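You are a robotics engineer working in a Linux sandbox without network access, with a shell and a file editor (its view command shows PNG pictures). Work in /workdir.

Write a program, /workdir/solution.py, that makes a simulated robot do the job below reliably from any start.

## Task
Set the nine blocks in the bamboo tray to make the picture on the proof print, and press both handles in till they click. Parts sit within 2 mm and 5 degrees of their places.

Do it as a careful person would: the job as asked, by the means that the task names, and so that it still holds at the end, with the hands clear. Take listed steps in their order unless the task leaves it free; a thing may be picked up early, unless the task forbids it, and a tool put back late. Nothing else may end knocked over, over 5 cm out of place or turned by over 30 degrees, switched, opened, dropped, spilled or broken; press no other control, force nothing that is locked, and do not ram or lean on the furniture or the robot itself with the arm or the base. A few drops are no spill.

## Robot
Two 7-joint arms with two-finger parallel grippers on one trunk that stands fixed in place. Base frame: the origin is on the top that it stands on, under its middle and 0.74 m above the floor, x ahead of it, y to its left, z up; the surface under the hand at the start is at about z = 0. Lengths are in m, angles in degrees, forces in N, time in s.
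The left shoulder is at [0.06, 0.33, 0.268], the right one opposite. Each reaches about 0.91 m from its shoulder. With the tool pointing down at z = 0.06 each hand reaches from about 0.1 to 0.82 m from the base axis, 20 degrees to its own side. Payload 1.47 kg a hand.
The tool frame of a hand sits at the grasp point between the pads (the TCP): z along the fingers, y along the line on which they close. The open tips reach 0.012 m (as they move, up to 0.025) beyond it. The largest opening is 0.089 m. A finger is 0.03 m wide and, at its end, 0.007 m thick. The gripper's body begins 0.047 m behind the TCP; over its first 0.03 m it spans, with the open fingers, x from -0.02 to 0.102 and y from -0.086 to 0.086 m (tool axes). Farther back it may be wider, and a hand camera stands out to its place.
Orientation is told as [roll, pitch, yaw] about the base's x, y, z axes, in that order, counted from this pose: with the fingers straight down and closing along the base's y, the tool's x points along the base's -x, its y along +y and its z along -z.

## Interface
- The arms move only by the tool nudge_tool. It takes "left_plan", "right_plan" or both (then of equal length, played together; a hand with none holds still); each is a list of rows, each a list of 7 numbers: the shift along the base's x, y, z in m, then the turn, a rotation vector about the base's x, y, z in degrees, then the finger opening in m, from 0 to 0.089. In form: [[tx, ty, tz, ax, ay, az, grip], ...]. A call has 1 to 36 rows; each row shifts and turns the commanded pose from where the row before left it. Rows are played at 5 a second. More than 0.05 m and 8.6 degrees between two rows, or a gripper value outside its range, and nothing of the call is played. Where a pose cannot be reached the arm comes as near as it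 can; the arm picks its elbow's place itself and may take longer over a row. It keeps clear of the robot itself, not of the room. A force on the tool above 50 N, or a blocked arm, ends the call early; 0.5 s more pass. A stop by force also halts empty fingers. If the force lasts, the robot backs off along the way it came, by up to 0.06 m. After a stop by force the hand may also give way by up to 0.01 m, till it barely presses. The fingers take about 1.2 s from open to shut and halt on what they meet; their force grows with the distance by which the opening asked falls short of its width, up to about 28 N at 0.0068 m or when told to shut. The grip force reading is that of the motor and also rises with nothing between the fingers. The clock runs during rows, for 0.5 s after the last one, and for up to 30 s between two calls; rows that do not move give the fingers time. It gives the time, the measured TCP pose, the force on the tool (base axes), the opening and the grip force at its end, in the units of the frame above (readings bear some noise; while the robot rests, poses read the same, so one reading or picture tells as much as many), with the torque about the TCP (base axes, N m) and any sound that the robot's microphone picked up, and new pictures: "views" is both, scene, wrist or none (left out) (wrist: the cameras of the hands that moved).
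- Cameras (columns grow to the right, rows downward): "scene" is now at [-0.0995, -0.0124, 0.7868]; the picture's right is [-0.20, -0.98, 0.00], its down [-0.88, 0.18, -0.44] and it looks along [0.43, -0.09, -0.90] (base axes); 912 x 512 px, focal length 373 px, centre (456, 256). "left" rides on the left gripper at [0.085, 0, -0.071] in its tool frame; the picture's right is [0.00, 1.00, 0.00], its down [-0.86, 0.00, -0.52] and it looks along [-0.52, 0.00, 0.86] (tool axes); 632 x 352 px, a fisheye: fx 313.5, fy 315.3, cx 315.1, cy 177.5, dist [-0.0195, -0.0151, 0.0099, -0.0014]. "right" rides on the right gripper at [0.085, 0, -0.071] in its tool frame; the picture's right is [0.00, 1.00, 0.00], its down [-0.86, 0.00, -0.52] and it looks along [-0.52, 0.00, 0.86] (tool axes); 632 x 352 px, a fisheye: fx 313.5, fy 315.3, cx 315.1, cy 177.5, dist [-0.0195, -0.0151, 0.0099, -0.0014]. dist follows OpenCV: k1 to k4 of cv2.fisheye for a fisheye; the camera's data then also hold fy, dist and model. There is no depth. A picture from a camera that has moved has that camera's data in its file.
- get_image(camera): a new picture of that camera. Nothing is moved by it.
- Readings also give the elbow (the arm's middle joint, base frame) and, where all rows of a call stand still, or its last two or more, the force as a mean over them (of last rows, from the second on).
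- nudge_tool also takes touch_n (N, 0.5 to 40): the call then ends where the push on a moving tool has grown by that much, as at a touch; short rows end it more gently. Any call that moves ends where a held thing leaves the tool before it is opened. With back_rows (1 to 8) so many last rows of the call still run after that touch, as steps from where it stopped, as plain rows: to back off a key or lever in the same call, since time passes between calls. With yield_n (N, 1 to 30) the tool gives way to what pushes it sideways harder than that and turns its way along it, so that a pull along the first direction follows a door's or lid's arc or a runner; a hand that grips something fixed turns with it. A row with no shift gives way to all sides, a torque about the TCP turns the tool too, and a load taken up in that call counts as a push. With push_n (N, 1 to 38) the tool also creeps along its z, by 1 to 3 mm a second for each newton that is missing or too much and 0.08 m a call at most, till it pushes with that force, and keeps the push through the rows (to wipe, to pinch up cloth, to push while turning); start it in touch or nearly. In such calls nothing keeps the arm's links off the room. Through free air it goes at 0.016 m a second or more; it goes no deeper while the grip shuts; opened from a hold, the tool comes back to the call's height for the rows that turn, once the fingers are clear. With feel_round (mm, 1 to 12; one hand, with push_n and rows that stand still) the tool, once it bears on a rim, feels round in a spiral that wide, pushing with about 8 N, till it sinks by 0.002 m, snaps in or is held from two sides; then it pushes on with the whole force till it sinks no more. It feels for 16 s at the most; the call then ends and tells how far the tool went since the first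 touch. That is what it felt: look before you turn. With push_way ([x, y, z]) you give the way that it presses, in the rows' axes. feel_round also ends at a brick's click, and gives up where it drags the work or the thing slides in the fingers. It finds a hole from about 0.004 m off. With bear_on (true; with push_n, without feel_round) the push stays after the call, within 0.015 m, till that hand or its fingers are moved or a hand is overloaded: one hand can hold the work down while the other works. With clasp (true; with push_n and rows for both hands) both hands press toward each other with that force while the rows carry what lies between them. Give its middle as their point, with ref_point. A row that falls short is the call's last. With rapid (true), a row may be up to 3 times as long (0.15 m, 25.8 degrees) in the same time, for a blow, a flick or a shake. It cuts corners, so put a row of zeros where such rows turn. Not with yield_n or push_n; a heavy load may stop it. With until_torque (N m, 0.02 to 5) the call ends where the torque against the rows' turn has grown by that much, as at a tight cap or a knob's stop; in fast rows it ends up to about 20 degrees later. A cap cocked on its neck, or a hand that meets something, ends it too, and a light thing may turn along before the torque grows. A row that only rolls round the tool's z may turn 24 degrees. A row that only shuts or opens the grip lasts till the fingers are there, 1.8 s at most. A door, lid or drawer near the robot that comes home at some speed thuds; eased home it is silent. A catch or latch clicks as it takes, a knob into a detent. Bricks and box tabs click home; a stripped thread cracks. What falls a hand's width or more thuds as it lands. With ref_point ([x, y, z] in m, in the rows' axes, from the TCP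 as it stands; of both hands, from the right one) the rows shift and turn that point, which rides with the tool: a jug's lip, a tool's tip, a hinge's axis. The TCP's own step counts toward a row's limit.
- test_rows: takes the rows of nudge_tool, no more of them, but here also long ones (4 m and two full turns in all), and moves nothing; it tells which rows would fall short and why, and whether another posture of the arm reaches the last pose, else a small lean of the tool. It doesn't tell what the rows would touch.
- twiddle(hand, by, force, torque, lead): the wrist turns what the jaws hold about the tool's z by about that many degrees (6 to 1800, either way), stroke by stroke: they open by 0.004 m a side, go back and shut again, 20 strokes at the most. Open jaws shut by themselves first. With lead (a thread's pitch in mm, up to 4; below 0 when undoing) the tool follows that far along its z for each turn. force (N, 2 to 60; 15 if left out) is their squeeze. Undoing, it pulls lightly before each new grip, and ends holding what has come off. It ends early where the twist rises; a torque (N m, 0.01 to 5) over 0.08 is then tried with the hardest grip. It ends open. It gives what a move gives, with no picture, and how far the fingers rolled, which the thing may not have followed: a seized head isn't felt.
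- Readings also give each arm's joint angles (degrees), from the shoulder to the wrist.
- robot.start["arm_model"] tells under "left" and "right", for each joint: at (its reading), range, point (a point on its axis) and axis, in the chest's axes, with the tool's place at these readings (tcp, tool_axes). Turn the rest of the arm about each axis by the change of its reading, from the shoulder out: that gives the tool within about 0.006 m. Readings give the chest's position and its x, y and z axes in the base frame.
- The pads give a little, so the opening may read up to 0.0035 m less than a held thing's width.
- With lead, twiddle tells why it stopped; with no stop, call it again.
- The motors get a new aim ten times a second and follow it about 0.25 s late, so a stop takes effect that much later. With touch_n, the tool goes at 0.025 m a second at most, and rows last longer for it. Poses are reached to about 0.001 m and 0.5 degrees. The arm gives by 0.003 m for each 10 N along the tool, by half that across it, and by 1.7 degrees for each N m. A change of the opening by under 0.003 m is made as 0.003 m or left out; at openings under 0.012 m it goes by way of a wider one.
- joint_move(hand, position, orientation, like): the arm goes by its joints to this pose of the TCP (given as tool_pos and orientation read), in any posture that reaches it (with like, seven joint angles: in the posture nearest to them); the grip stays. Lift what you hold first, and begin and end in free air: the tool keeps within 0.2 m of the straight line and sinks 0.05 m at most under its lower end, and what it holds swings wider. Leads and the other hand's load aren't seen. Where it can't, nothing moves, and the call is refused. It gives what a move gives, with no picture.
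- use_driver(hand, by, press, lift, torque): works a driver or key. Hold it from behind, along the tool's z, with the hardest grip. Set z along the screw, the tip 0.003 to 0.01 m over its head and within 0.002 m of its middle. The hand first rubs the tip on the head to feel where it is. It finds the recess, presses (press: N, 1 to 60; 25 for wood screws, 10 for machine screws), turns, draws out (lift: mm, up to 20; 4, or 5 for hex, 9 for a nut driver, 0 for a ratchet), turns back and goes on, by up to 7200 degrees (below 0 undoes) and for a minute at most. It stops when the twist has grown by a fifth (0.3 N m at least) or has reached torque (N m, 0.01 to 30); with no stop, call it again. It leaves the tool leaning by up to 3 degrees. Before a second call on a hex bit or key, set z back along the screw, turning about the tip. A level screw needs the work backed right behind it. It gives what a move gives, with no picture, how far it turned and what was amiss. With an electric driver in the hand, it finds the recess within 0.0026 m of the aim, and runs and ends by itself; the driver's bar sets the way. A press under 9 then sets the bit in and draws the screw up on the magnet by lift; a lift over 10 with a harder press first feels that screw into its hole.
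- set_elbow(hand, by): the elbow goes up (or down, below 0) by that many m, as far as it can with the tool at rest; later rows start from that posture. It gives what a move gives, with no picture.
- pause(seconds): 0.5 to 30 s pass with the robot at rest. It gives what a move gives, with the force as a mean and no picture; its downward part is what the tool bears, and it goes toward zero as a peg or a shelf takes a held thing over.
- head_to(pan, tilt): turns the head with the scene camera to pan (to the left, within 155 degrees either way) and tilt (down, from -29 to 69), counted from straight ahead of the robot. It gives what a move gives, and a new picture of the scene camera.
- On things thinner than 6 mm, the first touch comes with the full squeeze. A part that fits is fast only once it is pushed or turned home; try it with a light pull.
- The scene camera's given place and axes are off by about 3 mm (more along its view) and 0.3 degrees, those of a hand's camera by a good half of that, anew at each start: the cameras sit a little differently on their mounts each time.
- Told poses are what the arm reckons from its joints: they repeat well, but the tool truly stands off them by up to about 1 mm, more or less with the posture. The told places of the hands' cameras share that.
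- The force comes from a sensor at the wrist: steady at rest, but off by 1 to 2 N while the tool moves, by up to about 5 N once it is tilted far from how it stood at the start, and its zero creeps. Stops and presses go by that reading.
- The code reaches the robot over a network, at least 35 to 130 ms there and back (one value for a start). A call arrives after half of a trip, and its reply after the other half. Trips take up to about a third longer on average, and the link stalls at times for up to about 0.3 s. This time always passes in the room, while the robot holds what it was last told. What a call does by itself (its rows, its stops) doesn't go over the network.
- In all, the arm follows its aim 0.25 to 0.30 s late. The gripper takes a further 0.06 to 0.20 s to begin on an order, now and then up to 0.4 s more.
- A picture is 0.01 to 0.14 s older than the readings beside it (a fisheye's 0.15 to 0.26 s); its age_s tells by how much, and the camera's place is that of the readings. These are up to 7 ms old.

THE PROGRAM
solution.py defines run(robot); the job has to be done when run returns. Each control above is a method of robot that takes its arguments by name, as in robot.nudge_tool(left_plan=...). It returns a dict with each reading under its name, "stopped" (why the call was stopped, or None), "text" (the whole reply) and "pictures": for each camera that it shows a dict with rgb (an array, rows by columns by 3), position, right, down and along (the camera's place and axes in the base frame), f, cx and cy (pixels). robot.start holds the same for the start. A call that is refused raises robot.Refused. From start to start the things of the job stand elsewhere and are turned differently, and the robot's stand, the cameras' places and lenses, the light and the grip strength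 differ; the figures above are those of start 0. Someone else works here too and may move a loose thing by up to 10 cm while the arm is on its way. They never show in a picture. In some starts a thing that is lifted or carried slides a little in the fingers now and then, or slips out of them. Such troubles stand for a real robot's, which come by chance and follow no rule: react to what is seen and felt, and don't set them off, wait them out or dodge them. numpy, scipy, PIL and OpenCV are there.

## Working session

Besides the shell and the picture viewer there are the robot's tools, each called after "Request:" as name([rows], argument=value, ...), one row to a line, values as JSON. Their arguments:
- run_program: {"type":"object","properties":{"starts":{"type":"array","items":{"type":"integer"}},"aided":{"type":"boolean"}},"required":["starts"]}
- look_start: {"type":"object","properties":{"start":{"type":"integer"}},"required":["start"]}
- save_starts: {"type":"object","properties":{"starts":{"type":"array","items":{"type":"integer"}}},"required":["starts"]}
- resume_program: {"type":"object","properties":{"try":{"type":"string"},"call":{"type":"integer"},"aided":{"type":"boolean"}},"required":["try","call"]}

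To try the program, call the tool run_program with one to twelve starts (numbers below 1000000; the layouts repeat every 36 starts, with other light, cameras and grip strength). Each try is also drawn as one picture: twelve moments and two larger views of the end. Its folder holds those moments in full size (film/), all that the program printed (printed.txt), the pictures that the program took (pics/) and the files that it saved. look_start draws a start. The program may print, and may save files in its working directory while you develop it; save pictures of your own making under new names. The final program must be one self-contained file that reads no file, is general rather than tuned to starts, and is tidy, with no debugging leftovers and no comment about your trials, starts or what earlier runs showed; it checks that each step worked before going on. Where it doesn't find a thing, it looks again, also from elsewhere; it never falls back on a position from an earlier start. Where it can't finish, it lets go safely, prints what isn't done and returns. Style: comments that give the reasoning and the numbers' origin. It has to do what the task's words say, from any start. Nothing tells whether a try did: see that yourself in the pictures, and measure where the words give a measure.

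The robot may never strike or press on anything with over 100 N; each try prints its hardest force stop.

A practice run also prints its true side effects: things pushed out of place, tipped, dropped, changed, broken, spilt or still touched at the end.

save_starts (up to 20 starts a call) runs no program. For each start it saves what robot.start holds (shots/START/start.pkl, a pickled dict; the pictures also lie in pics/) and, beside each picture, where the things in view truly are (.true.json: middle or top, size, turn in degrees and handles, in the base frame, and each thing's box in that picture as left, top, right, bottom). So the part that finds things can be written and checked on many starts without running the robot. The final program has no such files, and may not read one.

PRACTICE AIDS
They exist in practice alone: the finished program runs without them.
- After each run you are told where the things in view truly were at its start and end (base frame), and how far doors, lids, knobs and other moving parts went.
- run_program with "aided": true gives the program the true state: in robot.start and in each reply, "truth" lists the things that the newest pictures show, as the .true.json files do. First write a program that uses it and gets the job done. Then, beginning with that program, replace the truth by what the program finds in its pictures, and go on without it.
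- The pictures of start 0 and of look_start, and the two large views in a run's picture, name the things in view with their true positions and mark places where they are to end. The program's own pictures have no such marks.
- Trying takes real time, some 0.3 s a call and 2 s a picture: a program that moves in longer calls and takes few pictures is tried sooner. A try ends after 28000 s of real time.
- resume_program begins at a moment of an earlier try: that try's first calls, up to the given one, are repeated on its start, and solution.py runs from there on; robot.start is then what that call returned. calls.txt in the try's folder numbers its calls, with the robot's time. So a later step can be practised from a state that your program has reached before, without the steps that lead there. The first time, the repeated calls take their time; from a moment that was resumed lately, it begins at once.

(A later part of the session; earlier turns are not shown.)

```bash
cd /workdir && cat src/p1_geometry.py | sed -n 1,341p; cat t_route.py
```

```text
"""Set nine picture blocks in the bamboo tray as on the proof print, and click both handles home.

1. A hand camera reads the print. Its nine tiles are all that the program knows of the blocks'
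   looks, so they tell both the pocket of each block and which way round it goes.
2. The hands look over the table. Every picture, then and later, is used to check all things that
   it should show and to search for those that are missing, by fitting their edges.
3. Each block is taken, sighted over its pocket together with the tray, and let down by touch.
   Then all nine are looked at and felt for their height.
4. Each handle is set in its holes and pressed till it clicks. One that lies on its side is first
   passed to the other hand, which takes it from its top. The blocks are then checked once more.

What has been moved, or has slipped out of the fingers, is searched for and taken anew; a block
that has come to rest on its face or on its edge is first laid face up. Lengths are in m and angles
in degrees. Poses are in the base frame unless something else is said.
"""
import collections
import contextlib
import copy
import functools
import itertools
import re

import cv2
import numpy as np
from scipy.sparse.csgraph import dijkstra
from scipy.spatial.distance import cdist
from scipy.spatial.transform import Rotation

# ------------------------------------------------------------------------------------------
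# The parts, in m, as measured in rectified close-up pictures
# ------------------------------------------------------------------------------------------
BLOCK = np.array([.023, .023, .006])     # half sizes; a block's frame is at its middle, with the
#                                          picture on +z, its right along +x and its top along +y
FACE = .0228                             # half width of that picture
TRAY = np.array([.124, .098, .008])      # half sizes; the tray's frame is on its top face
POCKET, PITCH, POCKET_DEPTH = .0236, .060, .004          # half width: 0.6 mm of play a side
HOLE_X, HOLE_Y, HOLE_R = .108, .040, .00425
BOARD = np.array([.350, .125, .0055])    # half sizes; the board's frame is on top of the holder,
HOLDER = np.array([.0445, .054, .005])   # a plate with four holes near the board's +x end
HOLDER_AT, HOLDER_HOLE_X = .290, .028
BOARD_TOP = 2 * BOARD[2]
HOLDER_TOP, TRAY_TOP = BOARD_TOP + 2 * HOLDER[2], BOARD_TOP + 2 * TRAY[2]
# The print is a square card that leans back; its frame is at the middle of its picture.
TILE, CARD, CARD_ABOVE, PRINT_HEIGHT, PRINT_SLOPE = .082, .150, .011, .124, 60
# A handle's frame is at its middle, y along the bar, z up when it stands.
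BAR_AT, BAR = np.array([0, 0, .0155]), np.array([.007, .052, .0065])
POST_Z, POST = -.0025, np.array([.0068, .0068, .0115])
PEG_R, PEG_LENGTH, HANDLE_FOOT = .004, .008, -.022
LOOSE_DEPTH = .007                       # how far the pegs go in before the catch resists

X, Y, Z = np.eye(3)
DOWN = np.diag([-1., 1., -1.])           # the tool's axes at orientation [0, 0, 0]


# ------------------------------------------------------------------------------------------
# Poses (4 x 4 matrices) and solids
# ------------------------------------------------------------------------------------------
def pose(p=(0, 0, 0), R=np.eye(3)):
    T = np.eye(4)
    T[:3, :3], T[:3, 3] = R, p
    return T


def turn(axis, degrees):
    """A pose that only turns about an axis through the origin."""
    return pose(R=Rotation.from_rotvec(np.radians(degrees) * np.asarray(axis, float)).as_matrix())


def flat(x, y, z, yaw):
    return pose((x, y, z)) @ turn(Z, yaw)


def levelled(T, z):
    return flat(*T[:2, 3], z, np.degrees(np.arctan2(T[1, 0], T[0, 0])))


def squared(R):
    """The nearest pose that is made of quarter turns."""
    return pose(R=max(Rotation.create_group('O').as_matrix(), key=lambda Q: (Q * R).sum()))


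def inv(T):
    return pose(-T[:3, 3] @ T[:3, :3], T[:3, :3].T)


def apply(T, points):
    """Points (n, 3) under one pose, or under each of a stack of poses."""
    return np.asarray(points) @ np.swapaxes(T[..., :3, :3], -1, -2) + (
        T[:3, 3] if T.ndim == 2 else T[..., None, :3, 3])


def shifted(T, by):
    return pose(by) @ T


def varied(T, x):
    """T shifted by x[:3] and turned about its own origin by the rotation vector x[3:] (rad)."""
    return pose(T[:3, 3] + x[:3], Rotation.from_rotvec(x[3:]).as_matrix() @ T[:3, :3])


def difference(A, B):
    """The x for which varied(A, x) is B."""
    return np.r_[B[:3, 3] - A[:3, 3], Rotation.from_matrix(B[:3, :3] @ A[:3, :3].T).as_rotvec()]


def apart(A, B):
    """Distance (m) and angle (degrees) between two poses."""
    d = difference(A, B)
    return np.linalg.norm(d[:3]), np.degrees(np.linalg.norm(d[3:]))


def tilt(axis):
    """Degrees between a unit vector and straight up."""
    return np.degrees(np.arccos(np.clip(axis[2], -1, 1)))


def unit(v):
    return v / np.maximum(np.linalg.norm(v, axis=-1, keepdims=True), 1e-12)


def lattice(*axes):
    return np.array(list(itertools.product(*axes)), float)


def ball_row(a, b, radius, n):
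    return np.c_[np.linspace(a, b, n), np.full(n, radius)]


def dots(points):
    """Points as balls (x, y, z, radius) of no size."""
    return np.c_[points, np.zeros(len(points))]


def moved_balls(T, balls):
    centres = apply(T, balls[:, :3])
    return np.concatenate([centres, np.broadcast_to(balls[:, 3:], centres.shape[:-1] + (1,))], -1)


def bottom(balls):
    """The height of the lowest point, for each set (..., n, 4) of balls."""
    return (balls[..., 2] - balls[..., 3]).min(-1)


def moved_boxes(T, boxes):
    return [(T @ at, half) for at, half in boxes]


class Solids:
    """Boxes (pose, half sizes) and balls that stand in the way of a hand, or of a view."""

    def __init__(self, boxes=(), balls=()):
        self.boxes, self.balls = list(boxes), np.reshape(balls, (-1, 4))
        poses = np.reshape([inv(T) for T, _ in self.boxes], (-1, 4, 4))
        self.into = poses[:, :3].transpose(2, 1, 0).reshape(4, 3 * len(poses))
        self.half = np.reshape([half for _, half in self.boxes], (-1, 3)).T

    def __add__(self, other):
        return Solids(self.boxes + other.boxes, np.vstack([self.balls, other.balls]))

    def local(self, points):
        """The points in the frame of each box, as (points, 3, boxes)."""
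        return (points @ self.into[:3] + self.into[3]).reshape(len(points), *self.half.shape)

    def gap(self, balls):
        """The least distance to any solid, for each set (..., n, 4) of balls."""
        every = balls.reshape(-1, 4)
        d = np.abs(self.local(every[:, :3])) - self.half
        to_boxes = np.sqrt((np.maximum(d, 0) ** 2).sum(1)) + np.minimum(d.max(1), 0)
        to_balls = cdist(every[:, :3], self.balls[:, :3]) - self.balls[:, 3]
        least = np.minimum(to_boxes.min(1, initial=1), to_balls.min(1, initial=1))
        return (least - every[:, 3]).reshape(balls.shape[:-1]).min(-1)

    def headroom(self, points):
        """How far each set (..., n, 3) of points could sink before it meets a level box."""
        local = self.local(points.reshape(-1, 3))
        over = (np.abs(local[:, :2]) < self.half[:2]).all(1)
        return np.where(over, local[:, 2] - self.half[2], 1).reshape(*points.shape[:-2], -1).min(-1)

    def hide(self, eye, points):
        """For each point: does the line from the eye to it pass through a solid?"""
        start = self.local(eye[None])
        way = self.local(points) - start + 1e-12
        a, b = (-self.half - start) / way, (self.half - start) / way
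        enters, leaves = np.minimum(a, b).max(1), np.maximum(a, b).min(1)
        to = self.balls[:, :3] - eye
        along = unit(points - eye) @ to.T
        near = np.clip(along, 0, np.linalg.norm(points - eye, axis=1, keepdims=True))
        return (((enters < leaves) & (enters < 1) & (leaves > 0)).any(1)
                | ((to ** 2).sum(1) - 2 * near * along + near ** 2 < self.balls[:, 3] ** 2).any(1))


# ------------------------------------------------------------------------------------------
# The robot's shape and kinematics
# ------------------------------------------------------------------------------------------
# Link offsets: robot.start["arm_model"] wound back to all joints at zero, where the axes
# are z, y, z, y, z, y, z. The left arm counts its z joints the other way round.
UPPER, FORE, WRIST = np.array([[.0525, 0, .293], [-.0775, 0, .3425], [-.076, 0, .2468]])
FLIP = np.diag([-1., -1., 1.])
# From the robot's description: the top that it stands on, the largest opening, and a hand's
# camera in the tool's frame.
TABLE_HEIGHT, OPEN = .74, .089
MOUNT = pose((.085, 0, -.071), np.array([[0, 1, 0], [-.8564, 0, -.5163], [-.5163, 0, .8564]]).T)

# Outlines as balls (x, y, z, radius), laid over side views of the robot. These are links 2 to 6
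# of the right arm, each in its own frame; the left arm is its mirror image.
LINK_BALLS = [
    np.vstack([ball_row((0, .07, 0), (0, .07, .11), .049, 3),
               [[0, .03, 0, .05], [0, .02, .115, .05]]]),
    np.vstack([ball_row((0, 0, .16), (.015, 0, .225), .048, 2), [[.0525, .005, .293, .054]]]),
    np.vstack([ball_row((0, -.075, 0), (-.0775, -.075, .085), .049, 3),
               ball_row((-.0775, -.025, .085), (-.0775, 0, .145), .048, 2)]),
    np.vstack([ball_row((0, 0, -.15), (0, -.015, -.11), .043, 2),
               ball_row((0, -.05, -.07), (0, -.058, 0), .037, 3)]),
    np.vstack([ball_row((-.076, 0, .075), (-.076, 0, -.015), .043, 4),
               [[-.035, 0, .01, .045], [0, 0, 0, .038]]])]
BODY_BALLS = np.vstack([ball_row((0, -.032, -.068), (0, .032, -.068), .027, 4),
                        ball_row((0, -.022, -.100), (0, .022, -.100), .035, 3),
                        ball_row((0, -.014, -.135), (0, .014, -.135), .040, 2),
                        ball_row((-.043, 0, -.092), (-.043, 0, -.110), .019, 2),
                        ball_row((.048, 0, -.113), (.072, 0, -.098), .012, 3),
                        [[.093, 0, -.081, .021]]])
# The mast between the arms: a foot, a bracket that juts forward and a pole that leans back.
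MAST = Solids([(pose((-.016, 0, .096)), np.array([.094, .026, .014]))],
              np.vstack([ball_row((0, 0, 0), (0, 0, .035), .053, 3),
                         ball_row((0, 0, .1), (-.16, 0, .72), .024, 26),
                         ball_row((-.15, 0, .72), (-.12, 0, .85), .085, 3)]))


def tip_reach(width):
    """How far the finger tips stand beyond the TCP, as gauged on the table at each opening."""
    return float(np.interp(width, [0, .014, .030, .046, .058, .070, .089],
                           [.0250, .0252, .0250, .0235, .0215, .0188, .0123]))


def finger_boxes(width):
    """The fingers in the tool's frame: a thin end, and a thicker part 8 mm farther back."""
    tip = tip_reach(width)
    return [box for s in (-1, 1) for box in (
        (pose((0, s * (width / 2 + .0035), tip - .020)), np.array([.015, .0035, .020])),
        (pose((0, s * (width / 2 + .0060), tip - .026)), np.array([.015, .0060, .018])))]


def finger_balls(width):
    """Points on the fingers' edges, and balls on their linkages, in the tool's frame."""
    tip, inner = tip_reach(width), width / 2
    across, behind = np.linspace(-.015, .015, 7), np.array([.009, .02, .035])
    points = np.vstack([lattice(across[1:-1], (inner, inner + .007), [tip]),
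                        lattice(across[::6], (inner, inner + .007), [tip - .002]),
                        lattice(across[::2], (inner, inner + .012), tip - behind)])
    knuckle = (0, np.interp(width, [.014, .059, .089], [.046, .064, .074]),
               np.interp(width, [.014, .059, .089], [-.046, -.056, -.067]))
    one = np.vstack([dots(points), ball_row((0, inner + .009, tip - .05), knuckle, .014, 3)])
    return np.vstack([one, one * [1, -1, 1, 1]])


def axis_turns(axis, angles):
    """A stack of rotation matrices about the y (1) or z (2) axis."""
    i, j = (2, 0) if axis == 1 else (0, 1)
    R = np.zeros((len(angles), 3, 3))
    R[:, axis, axis] = 1
    R[:, i, i] = R[:, j, j] = np.cos(angles)
    R[:, j, i] = np.sin(angles)
    R[:, i, j] = -R[:, j, i]
    return R


def stacked(p, R):
    T = np.tile(np.eye(4), (len(R), 1, 1))
    T[:, :3, :3], T[:, :3, 3] = R, p
    return T


class Kinematics:
    """One arm. Joint angles are in degrees, as the robot reads them."""

    def __init__(self, side, start):
        model = start['arm_model'][side]
        self.shoulder = np.add(start['chest position'], model['point'][0])
        self.signs = np.where(np.arange(7) % 2 == 0, np.sign(model['axis'][0][2]), 1.)
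        self.low, self.high = np.array(model['range']).T
        self.link_balls = [balls * [1, self.signs[0], 1, 1] for balls in LINK_BALLS]

    def links(self, q):
        """Poses of links 2 to 6 and of the tool, for postures (n, 7)."""
        a = np.radians(np.atleast_2d(q) * self.signs).T
        R = list(itertools.accumulate((axis_turns(2 - j % 2, a[j]) for j in range(7)), np.matmul))
        elbow = self.shoulder + R[2] @ UPPER
        wrist = elbow + R[3] @ FORE
        return [stacked(p, r) for p, r in (
            (self.shoulder, R[1]), (self.shoulder, R[2]), (elbow, R[3]), (wrist, R[4]),
            (wrist, R[5]), (wrist + R[5] @ WRIST, R[6] @ FLIP))]

    def solve(self, T, step=3.):
        """All postures (n, 7) that reach T, for the last joint in steps. That joint fixes the
        wrist point, its distance the elbow angle, and the right angle between the fifth and
        the sixth axis the elbow's swivel (two ways); the shoulder can follow in two ways."""
        a7 = np.radians(np.arange(self.low[6] + 1, self.high[6], step))
        R6 = T[:3, :3] @ FLIP @ axis_turns(2, -a7)
        reach = T[:3, 3] - R6 @ WRIST - self.shoulder
        upper, fore = np.linalg.norm(UPPER), np.linalg.norm(FORE)
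        bend = ((reach ** 2).sum(1) - upper ** 2 - fore ** 2) / (2 * upper * fore)
        a4 = (np.arccos(np.clip(bend, -1, 1)) + np.arctan2(UPPER[0], UPPER[2])
              - np.arctan2(FORE[0], FORE[2]))
        R4 = axis_turns(1, a4)
        local = UPPER + R4 @ FORE
        lean = np.arctan2(local[:, 0], local[:, 2])[:, None]
        n, sixth = unit(reach), R6[:, :, 1]
        c = (n * sixth).sum(1)
        e = unit(sixth - c[:, None] * n)
        k = -c / np.sqrt(1 - c ** 2 + 1e-12) / np.tan(a4 - lean[:, 0])
        possible = (np.abs(bend) < 1) & (np.abs(k) < 1)
        found, aside = [], np.sqrt(np.clip(1 - k ** 2, 0, 1))[:, None] * np.cross(n, e)
        for swivel in (-1, 1):
            m = k[:, None] * e + swivel * aside
            R3 = np.stack([np.sin(lean) * n + np.cos(lean) * m, np.cross(n, m),
                           np.cos(lean) * n - np.sin(lean) * m], -1)
            R = np.swapaxes(R3 @ R4, 1, 2) @ R6
            a5, a6 = np.arctan2(-R[:, 0, 1], R[:, 1, 1]), np.arctan2(-R[:, 2, 0], R[:, 2, 2])
            for s in (-1, 1):
                a = np.c_[np.arctan2(s * R3[:, 1, 2], s * R3[:, 0, 2]),
                          s * np.arccos(np.clip(R3[:, 2, 2], -1, 1)),
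                          np.arctan2(s * R3[:, 2, 1], -s * R3[:, 2, 0]), a4, a5, a6, a7]
                found.append(np.degrees(a[possible]) * self.signs)
        q = np.vstack(found)
        return q[self.slack(q) > 0]

    def slack(self, q):
        """Degrees to the nearest joint limit."""
        return np.minimum(q - self.low, self.high - q).min(-1)

    def arm_balls(self, q):
        """The moving links as balls (postures, balls, 4), and the tool's poses."""
        *links, tool = self.links(q)
        return np.concatenate([moved_balls(*pair) for pair in zip(links, self.link_balls)], 1), tool

    def column_balls(self):
        """The column under the shoulder, all as wide as its flange, and the plugs at its back."""
        foot = self.shoulder * [1, 1, 0]
        return np.vstack([ball_row(foot, foot + .17 * Z, .064, 7),
                          ball_row(foot + .2 * Z, self.shoulder, .049, 3),
                          ball_row(foot + [-.05, 0, .02], foot + [-.08, 0, .02], .032, 2)])
from rp import *
J,v,x,N=job_at('053_start194',14)
J.table=lattice((0,.5),(-.56,.56))
for k in range(14):
    vv,_=lv('053_start194',k)
    if vv.eye[2]>.25: J.note_walls(vv)
a=J.right
J.left.q=J.left.solve(flat(*PARKED,0)@pose(R=DOWN),4)[0]; J.left.tool=J.left.links(J.left.q)[-1][0]
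room=J.room(a)
for q in ([86.5,-55.8,-34.5,173.0,-26.0,73.7,23.4],[104.5,-25.0,-55.2,166.2,-65.0,28.2,61.2],[148.8,-41.0,-71.5,154.2,143.1,-60.9,-125.2]):
    links,tool=a.arm_balls(np.array([q])); hand=moved_balls(tool,a.hand_balls())
    print('links-solids %.3f walls %.3f own %.3f links-over %.3f hand-solids %.3f hand-over %.3f'%(room.gap(links)[0],J.walls.gap(links)[0],a.own_gap(links,hand)[0],bottom(links)[0]-.068,room.gap(hand)[0],bottom(hand)[0]-.068))
a.q=np.array([86.5,-55.8,-34.5,173.0,-26.0,73.7,23.4]); a.tool=a.aim=a.links(a.q)[-1][0]; a.width=.06
goal=np.array([[148.8,-41.0,-71.5,154.2,143.1,-60.9,-125.2]])
import time; t=time.time()
r=a.route(goal,np.zeros(1),room); print(np.round(r),time.time()-t)
line=np.vstack([np.linspace(p,q,40) for p,q in zip(r,r[1:])]); links,tool=a.arm_balls(line)
print('lowest hand point on route %.3f'%bottom(moved_balls(tool,a.hand_balls())).min())
```

```bash
cd /workdir && sed -n 1,400p src/p2_vision.py
```

```text
# ------------------------------------------------------------------------------------------
# Pictures
# ------------------------------------------------------------------------------------------
CELL = .002                  # m a pixel in the top views that are searched
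WOOD = np.array([.21, -.30])             # the table's log(red / green) and log(blue / green)
BRIGHTER = np.ones(3) / np.sqrt(3)
FAR = .0016                  # m a pixel: a block is then 29 pixels wide, the least that tells it;
SHARP = .0012                # and a part that doesn't show within this is not there


def chroma(rgb):
    """log(red / green) and log(blue / green), so shade drops out. The 8 calms dark pixels."""
    return np.log((rgb[..., ::2] + 8) / (rgb[..., 1:2] + 8))


def ramp(value, low, high):
    """0 at low and 1 at high: a soft threshold."""
    return np.clip((value - low) / (high - low), 0, 1).astype(np.float32)


def vividness(rgb):
    """0 for the colours of board, walls, table and tray, which lie on one line of chroma from
    bluish grey to bamboo; 1 for paint that is well off that line."""
    return ramp(np.linalg.norm(off_line(chroma(rgb), (-.08, .12), (.28, -.52)), axis=-1), .09, .22)


def off_line(points, a, b):
    way = np.subtract(b, a)
    return points - a - np.clip((points - a) @ way / (way @ way), 0, 1)[..., None] * way


def brownness(rgb):
    """1 for the handles' red brown, which lies a little to the red side of that line."""
    red, blue = chroma(rgb).transpose(2, 0, 1)
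    off = red + .7 * blue
    return ramp(off, .03, .11) * ramp(off, .40, .30) * ramp(red, .05, .12)


def blurred(image, sigma):
    return cv2.GaussianBlur(image, (0, 0), sigma)


def white_balance(rgb):
    """Gains that give the table, the commonest colour near WOOD, its usual colour."""
    rgb = blurred(np.float32(rgb), 1)[::3, ::3]
    colours, wood = chroma(rgb[rgb[..., 1] > 50]), WOOD
    for radius in (.15, .1, .06, .04, .04):
        near = colours[np.linalg.norm(colours - wood, axis=1) < radius]
        wood = np.median(near, 0) if len(near) else wood
    return np.exp(np.insert(WOOD - wood, 1, 0))


class View:
    """A picture from a hand's fisheye camera, with the parts of the robot that block its sight."""

    def __init__(self, picture, gains=(1, 1, 1), offset=(0, 0, 0), blocked=Solids()):
        self.rgb = blurred(picture['rgb'] * np.float32(gains), .6)
        axes = np.transpose([picture[name] for name in ('right', 'down', 'along')])
        self.pose = pose(picture['position'], axes) @ pose(offset)
        self.blocked = blocked
        self.focal = np.float32([picture['f'], picture['fy']])
        # OpenCV counts from a pixel's middle, the camera's data from its corner.
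        self.centre = np.float32([picture['cx'], picture['cy']]) - .5
        self.bend = np.float32([*picture['dist'][::-1], 1])

    @property
    def eye(self):
        return self.pose[:3, 3]

    def changed(self, **attributes):
        view = copy.copy(self)
        vars(view).pop('handles_alone', None)
        vars(view).update(attributes)
        return view

    def handles_alone(self):
        """This view with red brown black and all else white; shadows don't show in it. The
        nearer it is, the more of the grain can be blurred away."""
        calm = blurred(self.rgb, np.clip(.21 / self.eye[2], .7, 1.4))
        return self.changed(rgb=np.dstack([255 * (1 - blurred(brownness(calm), .8))] * 3))

    def project(self, points):
        """Column and row of each point, by the model of cv2.fisheye."""
        c = np.float32((points - self.eye) @ self.pose[:3, :3])
        radius = np.hypot(c[..., 0], c[..., 1]) + np.float32(1e-9)
        angle = np.arctan2(radius, c[..., 2])
        stretch = angle * np.polyval(self.bend, np.minimum(angle, 1.5) ** 2) / radius
        return self.centre + self.focal * stretch[..., None] * c[..., :2]

    def frames(self, points):
        """Which points lie in the picture, whose corners outside the image circle are black."""
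        uv, size = self.project(points), np.array(self.rgb.shape[1::-1])
        return ((uv > 3) & (uv < size - 4)).all(-1) & (
            np.linalg.norm(uv - self.centre, axis=-1) < size[0] / 2 - 6)

    def sees(self, points, others=Solids()):
        return self.frames(points) & ~(self.blocked + others).hide(self.eye, points)

    def sample(self, points, image=None):
        """The image's values at points (rows, columns, 3)."""
        image = self.rgb if image is None else image
        return cv2.remap(image, self.project(points), None, cv2.INTER_LINEAR)

    def pixel(self, points):
        """The size of a pixel, in m, at the distance of the points."""
        return np.linalg.norm(points - self.eye, axis=-1) / self.focal[0]

    def blur(self, point):
        """The length of a pixel on a level face at that point."""
        return self.pixel(point) / max(unit(self.eye - point)[2], .1)

    def at_height(self, point, z):
        """The point at height z that is seen in line with the given one."""
        return self.eye + (point - self.eye) * (z - self.eye[2]) / (point[2] - self.eye[2])


class TopView:
    """A view redrawn on a level plane: rows run along y, columns along x."""

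    def __init__(self, view, z, others):
        reach = np.clip(2.2 * view.eye[2], .35, .5)         # beyond that the view is too slanted
        steps = np.arange(-reach, reach, CELL)
        self.points = np.dstack([*np.meshgrid(view.eye[0] + steps, view.eye[1] + steps),
                                 np.full((len(steps),) * 2, z)])
        coarse = self.points[2::4, 2::4]
        seen = view.sees(coarse.reshape(-1, 3), others).reshape(coarse.shape[:2])
        seen &= np.linalg.norm(coarse[..., :2] - view.eye[:2], axis=-1) < reach
        seen = cv2.resize(np.uint8(seen), (len(steps),) * 2, interpolation=cv2.INTER_NEAREST)
        x, y, w, h = cv2.boundingRect(seen) if seen.any() else (0, 0, 8, 8)
        self.points, self.seen = self.points[y:y + h, x:x + w], seen[y:y + h, x:x + w]
        smooth = blurred(view.rgb, .4 * CELL * view.focal[0] / view.eye[2])
        self.rgb = view.sample(self.points, smooth)

    def relative_light(self):
        """Brightness as a share of what is usual within some 6 cm."""
        light = self.rgb.mean(-1)
        usual = np.median(light[self.seen > 0]) if self.seen.any() else 1
        light = np.where(self.seen, light, usual)
        return light / cv2.medianBlur(np.uint8(np.clip(light, 1, 255)), 61)

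    def edge_field(self):
        """Edges as vectors of twice their angle, so that their sign doesn't matter. Their
        length levels off for steps over a tenth, which wood grain doesn't reach."""
        gy, gx = np.gradient(np.log(self.rgb + 8), axis=(0, 1))
        field = np.dstack([(gx ** 2 - gy ** 2).sum(-1), (2 * gx * gy).sum(-1)])
        return blurred(field / ((gx ** 2 + gy ** 2).sum(-1, keepdims=True) + .06 ** 2), 1.2)

    def peaks(self, feature, stencil, yaws, count, spacing):
        """The level poses at which a stencil matches a feature image best, with their scores.
        stencil(yaw) gives a square image."""
        inner = cv2.erode(self.seen, np.ones((3, 3)))
        feature = np.float32(np.atleast_3d(feature) * inner[..., None])
        feature = cv2.copyMakeBorder(feature, *[len(stencil(0)) // 2] * 4, cv2.BORDER_CONSTANT)
        scores = np.array([cv2.matchTemplate(feature, np.float32(stencil(yaw)), cv2.TM_CCORR)
                           for yaw in yaws])
        best, which = scores.max(0), scores.argmax(0)
        found = []
        for _ in range(count):
            _, score, _, (column, row) = cv2.minMaxLoc(best)
            found.append((score, flat(*self.points[row, column], yaws[which[row, column]])))
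            cv2.circle(best, (column, row), int(spacing / CELL), 0, -1)
        return found


def stencil_points(reach, yaw):
    """The cells of a square stencil, in the frame of a thing that is turned by yaw."""
    steps = np.arange(-int(reach / CELL), int(reach / CELL) + 1) * CELL
    x, y = np.meshgrid(steps, steps)
    return apply(turn(Z, -yaw), np.dstack([x, y, 0 * x]))


def contrast_stencil(inside, around):
    return inside / inside.sum() - around / around.sum()


# ------------------------------------------------------------------------------------------
# Things, and how their edges are fitted to pictures
# ------------------------------------------------------------------------------------------
SIDES = X, Y, -X, -Y


def marks(points, facing, across, step=(0, 0, 0), beyond=(0, 0, 0)):
    """Points on edges, as (n, 5, 3): the point; the normal of its face; the way across the edge
    within that face; the colour step that way (zero if not known); and the normal of the face
    beyond, where the edge is a box's."""
    return np.stack(np.broadcast_arrays(points, facing, across, step, beyond), 1).astype(float)


def along_edge(middle, way, half, spacing):
    """Points along an edge, short of its ends, where other edges would disturb them."""
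    half -= min(.003, half / 3)
    return middle + np.linspace(-half, half, int(2 * half / spacing) + 2)[:, None] * way


def level_edge(middle, across, half, spacing):
    return along_edge(middle, np.cross(across, Z), half, spacing)


def box_marks(middle, half, spacing, step=(0, 0, 0)):
    found = []
    for facing, across in itertools.product(np.vstack([np.eye(3), -np.eye(3)]), repeat=2):
        way = np.cross(facing, across)
        if way.any():
            points = along_edge(middle + (facing + across) * half, way, np.abs(way) @ half, spacing)
            found.append(marks(points, facing, across, step, across))
    return np.vstack(found)


def hole_marks(x):
    outward = np.array([apply(turn(Z, angle), X) for angle in range(0, 360, 30)])
    return np.vstack([marks(middle + HOLE_R * outward, Z, outward, BRIGHTER)
                      for middle in lattice((-x, x), (-HOLE_Y, HOLE_Y), [0])])


class Thing:
    """boxes and marks are in the thing's own frame; pose is None until it is found. Each kind
    has guesses, which searches a view for it, and check, which fits one pose and returns it
    with its quality (0 to 1) and the share of the thing that is in sight."""
    rounding = 0.            # the radius of its edges
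    heart = np.zeros(3)      # the middle of its bulk
    sure, kept = .65, .6     # the quality that counts as a find, and as seen again where it was

    def __init__(self, name, boxes, edge_marks):
        self.name, self.boxes, self.marks = name, boxes, edge_marks
        self.pose = self.seen_in = self.in_hand = None
        self.seat = None             # its pose in the tray's frame, once it sits there
        self.missing = True          # not yet found, or not where it was last seen
        self.blur = np.inf           # that of the view which the pose is from
        self.outline = dots(np.vstack([
            apply(at, lattice(*(np.linspace(-h, h, min(int(h / .005), 10) + 2) for h in half)))
            for at, half in boxes]))

    def solids(self, grown=0., T=None):
        return Solids(moved_boxes(self.pose if T is None else T,
                                  [(at, half + grown) for at, half in self.boxes]))

    def settled(self, T, view, supports, most=None):
        """One picture gives distance less well than direction: so slide the thing along the
        line of sight to the lowest place that its supports allow. That is by 14 pixels' worth
        at most, about what an error of 2 pixels in a block's width makes in its distance."""
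        most = most or 14 * view.pixel(T[:3, 3])
        poses = np.array([pose(view.at_height(T[:3, 3], z), T[:3, :3])
                          for z in T[2, 3] + np.arange(-most, most, .0005)])
        lowest = np.argmax(supports.headroom(apply(poses, self.outline[:, :3])) > -.0003)
        return poses[lowest] if lowest else T

    def showing(self, T, eye):
        """The marks that face the eye. Where a box shows the face beyond as a mere sliver,
        its two edges can't be told apart, and only the outer one is kept."""
        to_eye = unit(apply(inv(T), eye) - self.marks[:, 0])
        facing, beyond = (self.marks[:, 1] * to_eye).sum(1), (self.marks[:, 4] * to_eye).sum(1)
        inner = np.where(beyond > 0, np.minimum(facing, beyond) > .25, facing > .15)
        return np.where(beyond < 0, facing > 0, inner)

    def sightlines(self, T, view, chosen):
        """The marks' points, and the directions across and along them as the view sees them."""
        points = apply(T, chosen[:, 0])
        facing, across = (chosen[:, k] @ T[:3, :3].T for k in (1, 2))
        way = np.cross(facing, across)
        side = unit(np.cross(points - view.eye, way))
        side *= np.sign((side * across).sum(1, keepdims=True))
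        return points + self.rounding * side, side, way

    def visible(self, T, view, others):
        """The marks that are in sight with 2 pixels to either side, and how many face the eye."""
        chosen = self.marks[self.showing(T, view.eye)]
        points, side, _ = self.sightlines(T, view, chosen)
        beside = 2 * side * view.pixel(points)[:, None]
        in_sight = view.sees(points + beside, others) & view.sees(points - beside, others)
        return chosen[in_sight], len(chosen)

    def edge_offsets(self, T, view, chosen, reach):
        """How many pixels off each mark the picture's edge lies, and how strong it is (its
        step per pixel as a share of the brightness). Near edges are favoured."""
        points, side, way = self.sightlines(T, view, chosen)
        pixel = view.pixel(points)[:, None, None]
        steps = np.arange(-reach - 2, reach + 3)
        across = points[:, None] + pixel * steps[:, None] * side[:, None]
        colours = sum(view.sample(across + k * pixel * way[:, None]) for k in (-1.5, 0, 1.5))
        change = (colours[:, 2:] - colours[:, :-2]) / 2 / (colours.mean((1, 2), keepdims=True) + 60)
        step = chosen[:, None, 3]
        strength = np.where(step.any(-1), (change * step).sum(-1), np.linalg.norm(change, axis=-1))
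        before, here, after = strength[:, :-2], strength[:, 1:-1], strength[:, 2:]
        crest = (here >= before) & (here > after) & (here > 0)
        best = np.argmax(crest * np.sqrt(np.abs(here)) * np.exp(-(steps[2:-2] / reach) ** 2), 1)
        each = np.arange(len(best))
        before, here, after, crest = (a[each, best] for a in (before, here, after, crest))
        offset = best - reach + (after - before) / (2 * np.maximum(2 * here - before - after, 1e-9))
        return np.where(crest, offset, 0), crest * here, points, side / pixel[:, 0]

    def fit(self, T, views, others, spread, reach=.005, axes=np.eye(3)):
        """Move T until the marks lie on the pictures' edges: least squares in which far edges
        count little, with a search that narrows from reach to 2 pixels. spread is how far T may
        be off, along (m) and about (degrees) the axes. Returns the pose, the share of the
        visible marks that found their edge, and the share of the marks that are visible."""
        start = T
        prior = np.kron(np.eye(2), axes).T / np.r_[spread[:3], np.radians(spread[3:])][:, None]
        for k, share in enumerate((1, 1, .7, .5, .35, .25, 0, 0, 0)):
            if k % 3 == 0:
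                chosen = [self.visible(T, view, others) for view in views]
                count = sum(len(found) for found, _ in chosen)
                if count < 12:
                    return start, 0., 0.
            rows, offsets, weights, scales = [], [], [], []
            for view, (found, _) in zip(views, chosen):
                if len(found):
                    pixel = np.median(view.pixel(apply(T, found[:, 0])))
                    pixels = int(np.clip(share * reach / pixel, 2, 16))
                    offset, strength, points, side = self.edge_offsets(T, view, found, pixels)
                    rows.append(np.c_[side, np.cross(points - T[:3, 3], side)])
                    offsets.append(offset)
                    weights.append(ramp(strength, .02, .08))
                    scales.append(np.full(len(found), .3 * pixels))
            J, offset, weight, scale = (np.concatenate(a) for a in (rows, offsets, weights, scales))
            x = np.zeros(6)
            for _ in range(3):
                w = weight / (1 + ((offset - J @ x) / scale) ** 2) ** 2 / (1 + scale ** 2)
                x = np.linalg.solve((J.T * w) @ J + prior.T @ prior,
                                    (J.T * w) @ offset + prior.T @ prior @ difference(T, start))
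            T = varied(T, x)
        found = ramp(weight, 0, .5) * np.exp(-((offset - J @ x) / 1.2) ** 2)
        return T, found.mean(), count / sum(facing for _, facing in chosen)

    def fit_held(self, T, views, others, tool, reach=.003):
        """Between the pads it can slide, and swing about the line on which they close."""
        return self.fit(T, views, others, (.005, .002, .002, .3, 5, .5), reach, tool[:3, :3])[:2]


def best_fit(fits):
    """Of (pose, quality, ...), the one with the highest quality."""
    return max(fits, key=lambda fit: fit[1])


def mount_error(view, tool):
    """How far a camera sits off its told place, in its own axes. The open fingers show it:
    they are at a known place, and their outline is black on anything else."""
    edges = [((-.0141, .0444, -.006), Z, .016, -Y, -X), ((0, .0444, .0111), X, .012, -Y, Z),
             ((.0146, .0522, .003), Z, .007, X, Y), ((.0146, .0530, -.017), Z, .009, X, Y)]
    one = np.vstack([marks(along_edge(np.array(middle), way, half, .001), facing, across, BRIGHTER)
                     for middle, way, half, facing, across in edges])
    mirror = np.array([[1, -1, 1]] * 3 + [[1, 1, 1]] * 2)
    fingers = Thing('fingers', finger_boxes(OPEN), np.vstack([one, one * mirror]))
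    outline = view.changed(rgb=np.minimum(view.rgb.max(-1, keepdims=True), 110).repeat(3, -1))
    T, support, _ = fingers.fit(tool, [outline], Solids(), (.003, .003, .003, .01, .01, .01), .006)
    return (tool - T)[:3, 3] @ view.pose[:3, :3] * (support > .6)


class Plate(Thing):
    """The tray or the board: it lies about level at a known height, and is known by its
    outline, its holes and its log(blue / green)."""

    def __init__(self, name, boxes, edge_marks, height, lookalikes, blue):
        super().__init__(name, boxes, edge_marks)
        self.height, self.lookalikes, self.blue = height, lookalikes, blue
        self.own_marks = edge_marks
        self.cargo = []              # the boxes of what sits in it, in its own frame

    def fill(self, parts):
        """What sits in it hides some edges and shows others: a pocket's near rim stands out
        against a block's side."""
        self.cargo = [box for part in parts for box in part.solids(.0015, part.seat).boxes]
        filled = [part.seat[:3, 3] * (1, 1, 0) for part in parts if isinstance(part, Block)]
        self.marks = np.vstack([self.own_marks] + [
            marks(level_edge(middle + POCKET * outward, outward, POCKET, .01), Z, outward,
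                  beyond=outward) for middle in filled for outward in SIDES])

    def showing(self, T, eye):
        beside = self.marks[:, 0] + .0012 * self.marks[:, 4]
        return super().showing(T, eye) & ~Solids(self.cargo).hide(apply(inv(T), eye), beside)

    def stencil(self, yaw):
        """Its upper edges within 0.16 m of its frame, as in TopView.edge_field."""
        points, facing, across = (self.marks[:, k] @ turn(Z, yaw)[:3, :3].T for k in range(3))
        rim = int(.16 / CELL)
        cells = np.round(points[:, :2] / CELL).astype(int) + rim
        upper = (facing[:, 2] > .5) | (across[:, 2] > .5)
        upper &= ((cells >= 0) & (cells <= 2 * rim)).all(1)
        nx, ny, _ = (facing + across)[upper].T
        stencil = np.zeros((2 * rim + 1, 2 * rim + 1, 2))
        stencil[cells[upper, 1], cells[upper, 0]] = np.c_[nx ** 2 - ny ** 2, 2 * nx * ny]
        return stencil

    def guesses(self, view, top):
        """The best matches of its edges, and for the very best the poses that look much alike."""
        found = [pose(view.at_height(T[:3, 3], self.height), T[:3, :3])
                 for _, T in top.peaks(top.edge_field(), self.stencil, range(0, 360, 4), 3, .03)]
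        return found + [found[0] @ change for change in self.lookalikes]

    def check(self, T, view, others, supports, reach):
        """Height and tilt are left a little free: they take up the camera's errors, too. A poor
        fit is tried again from round about, as a pocket's upper edge can pass for its lower one."""
        fits = []
        for shift in (0 * X, *SIDES):
            rough, _, _ = self.fit(T @ pose(.004 * shift), [view], others,
                                   (.02, .02, .0005, .3, .3, 5), reach)
            fits.append(self.fit(rough, [view], others, (.01, .01, .002, 1.2, 1.2, 3), .003))
            if fits[-1][1] > .75 or fits[0][1] < .25:
                break
        T, support, shown = best_fit(fits)
```

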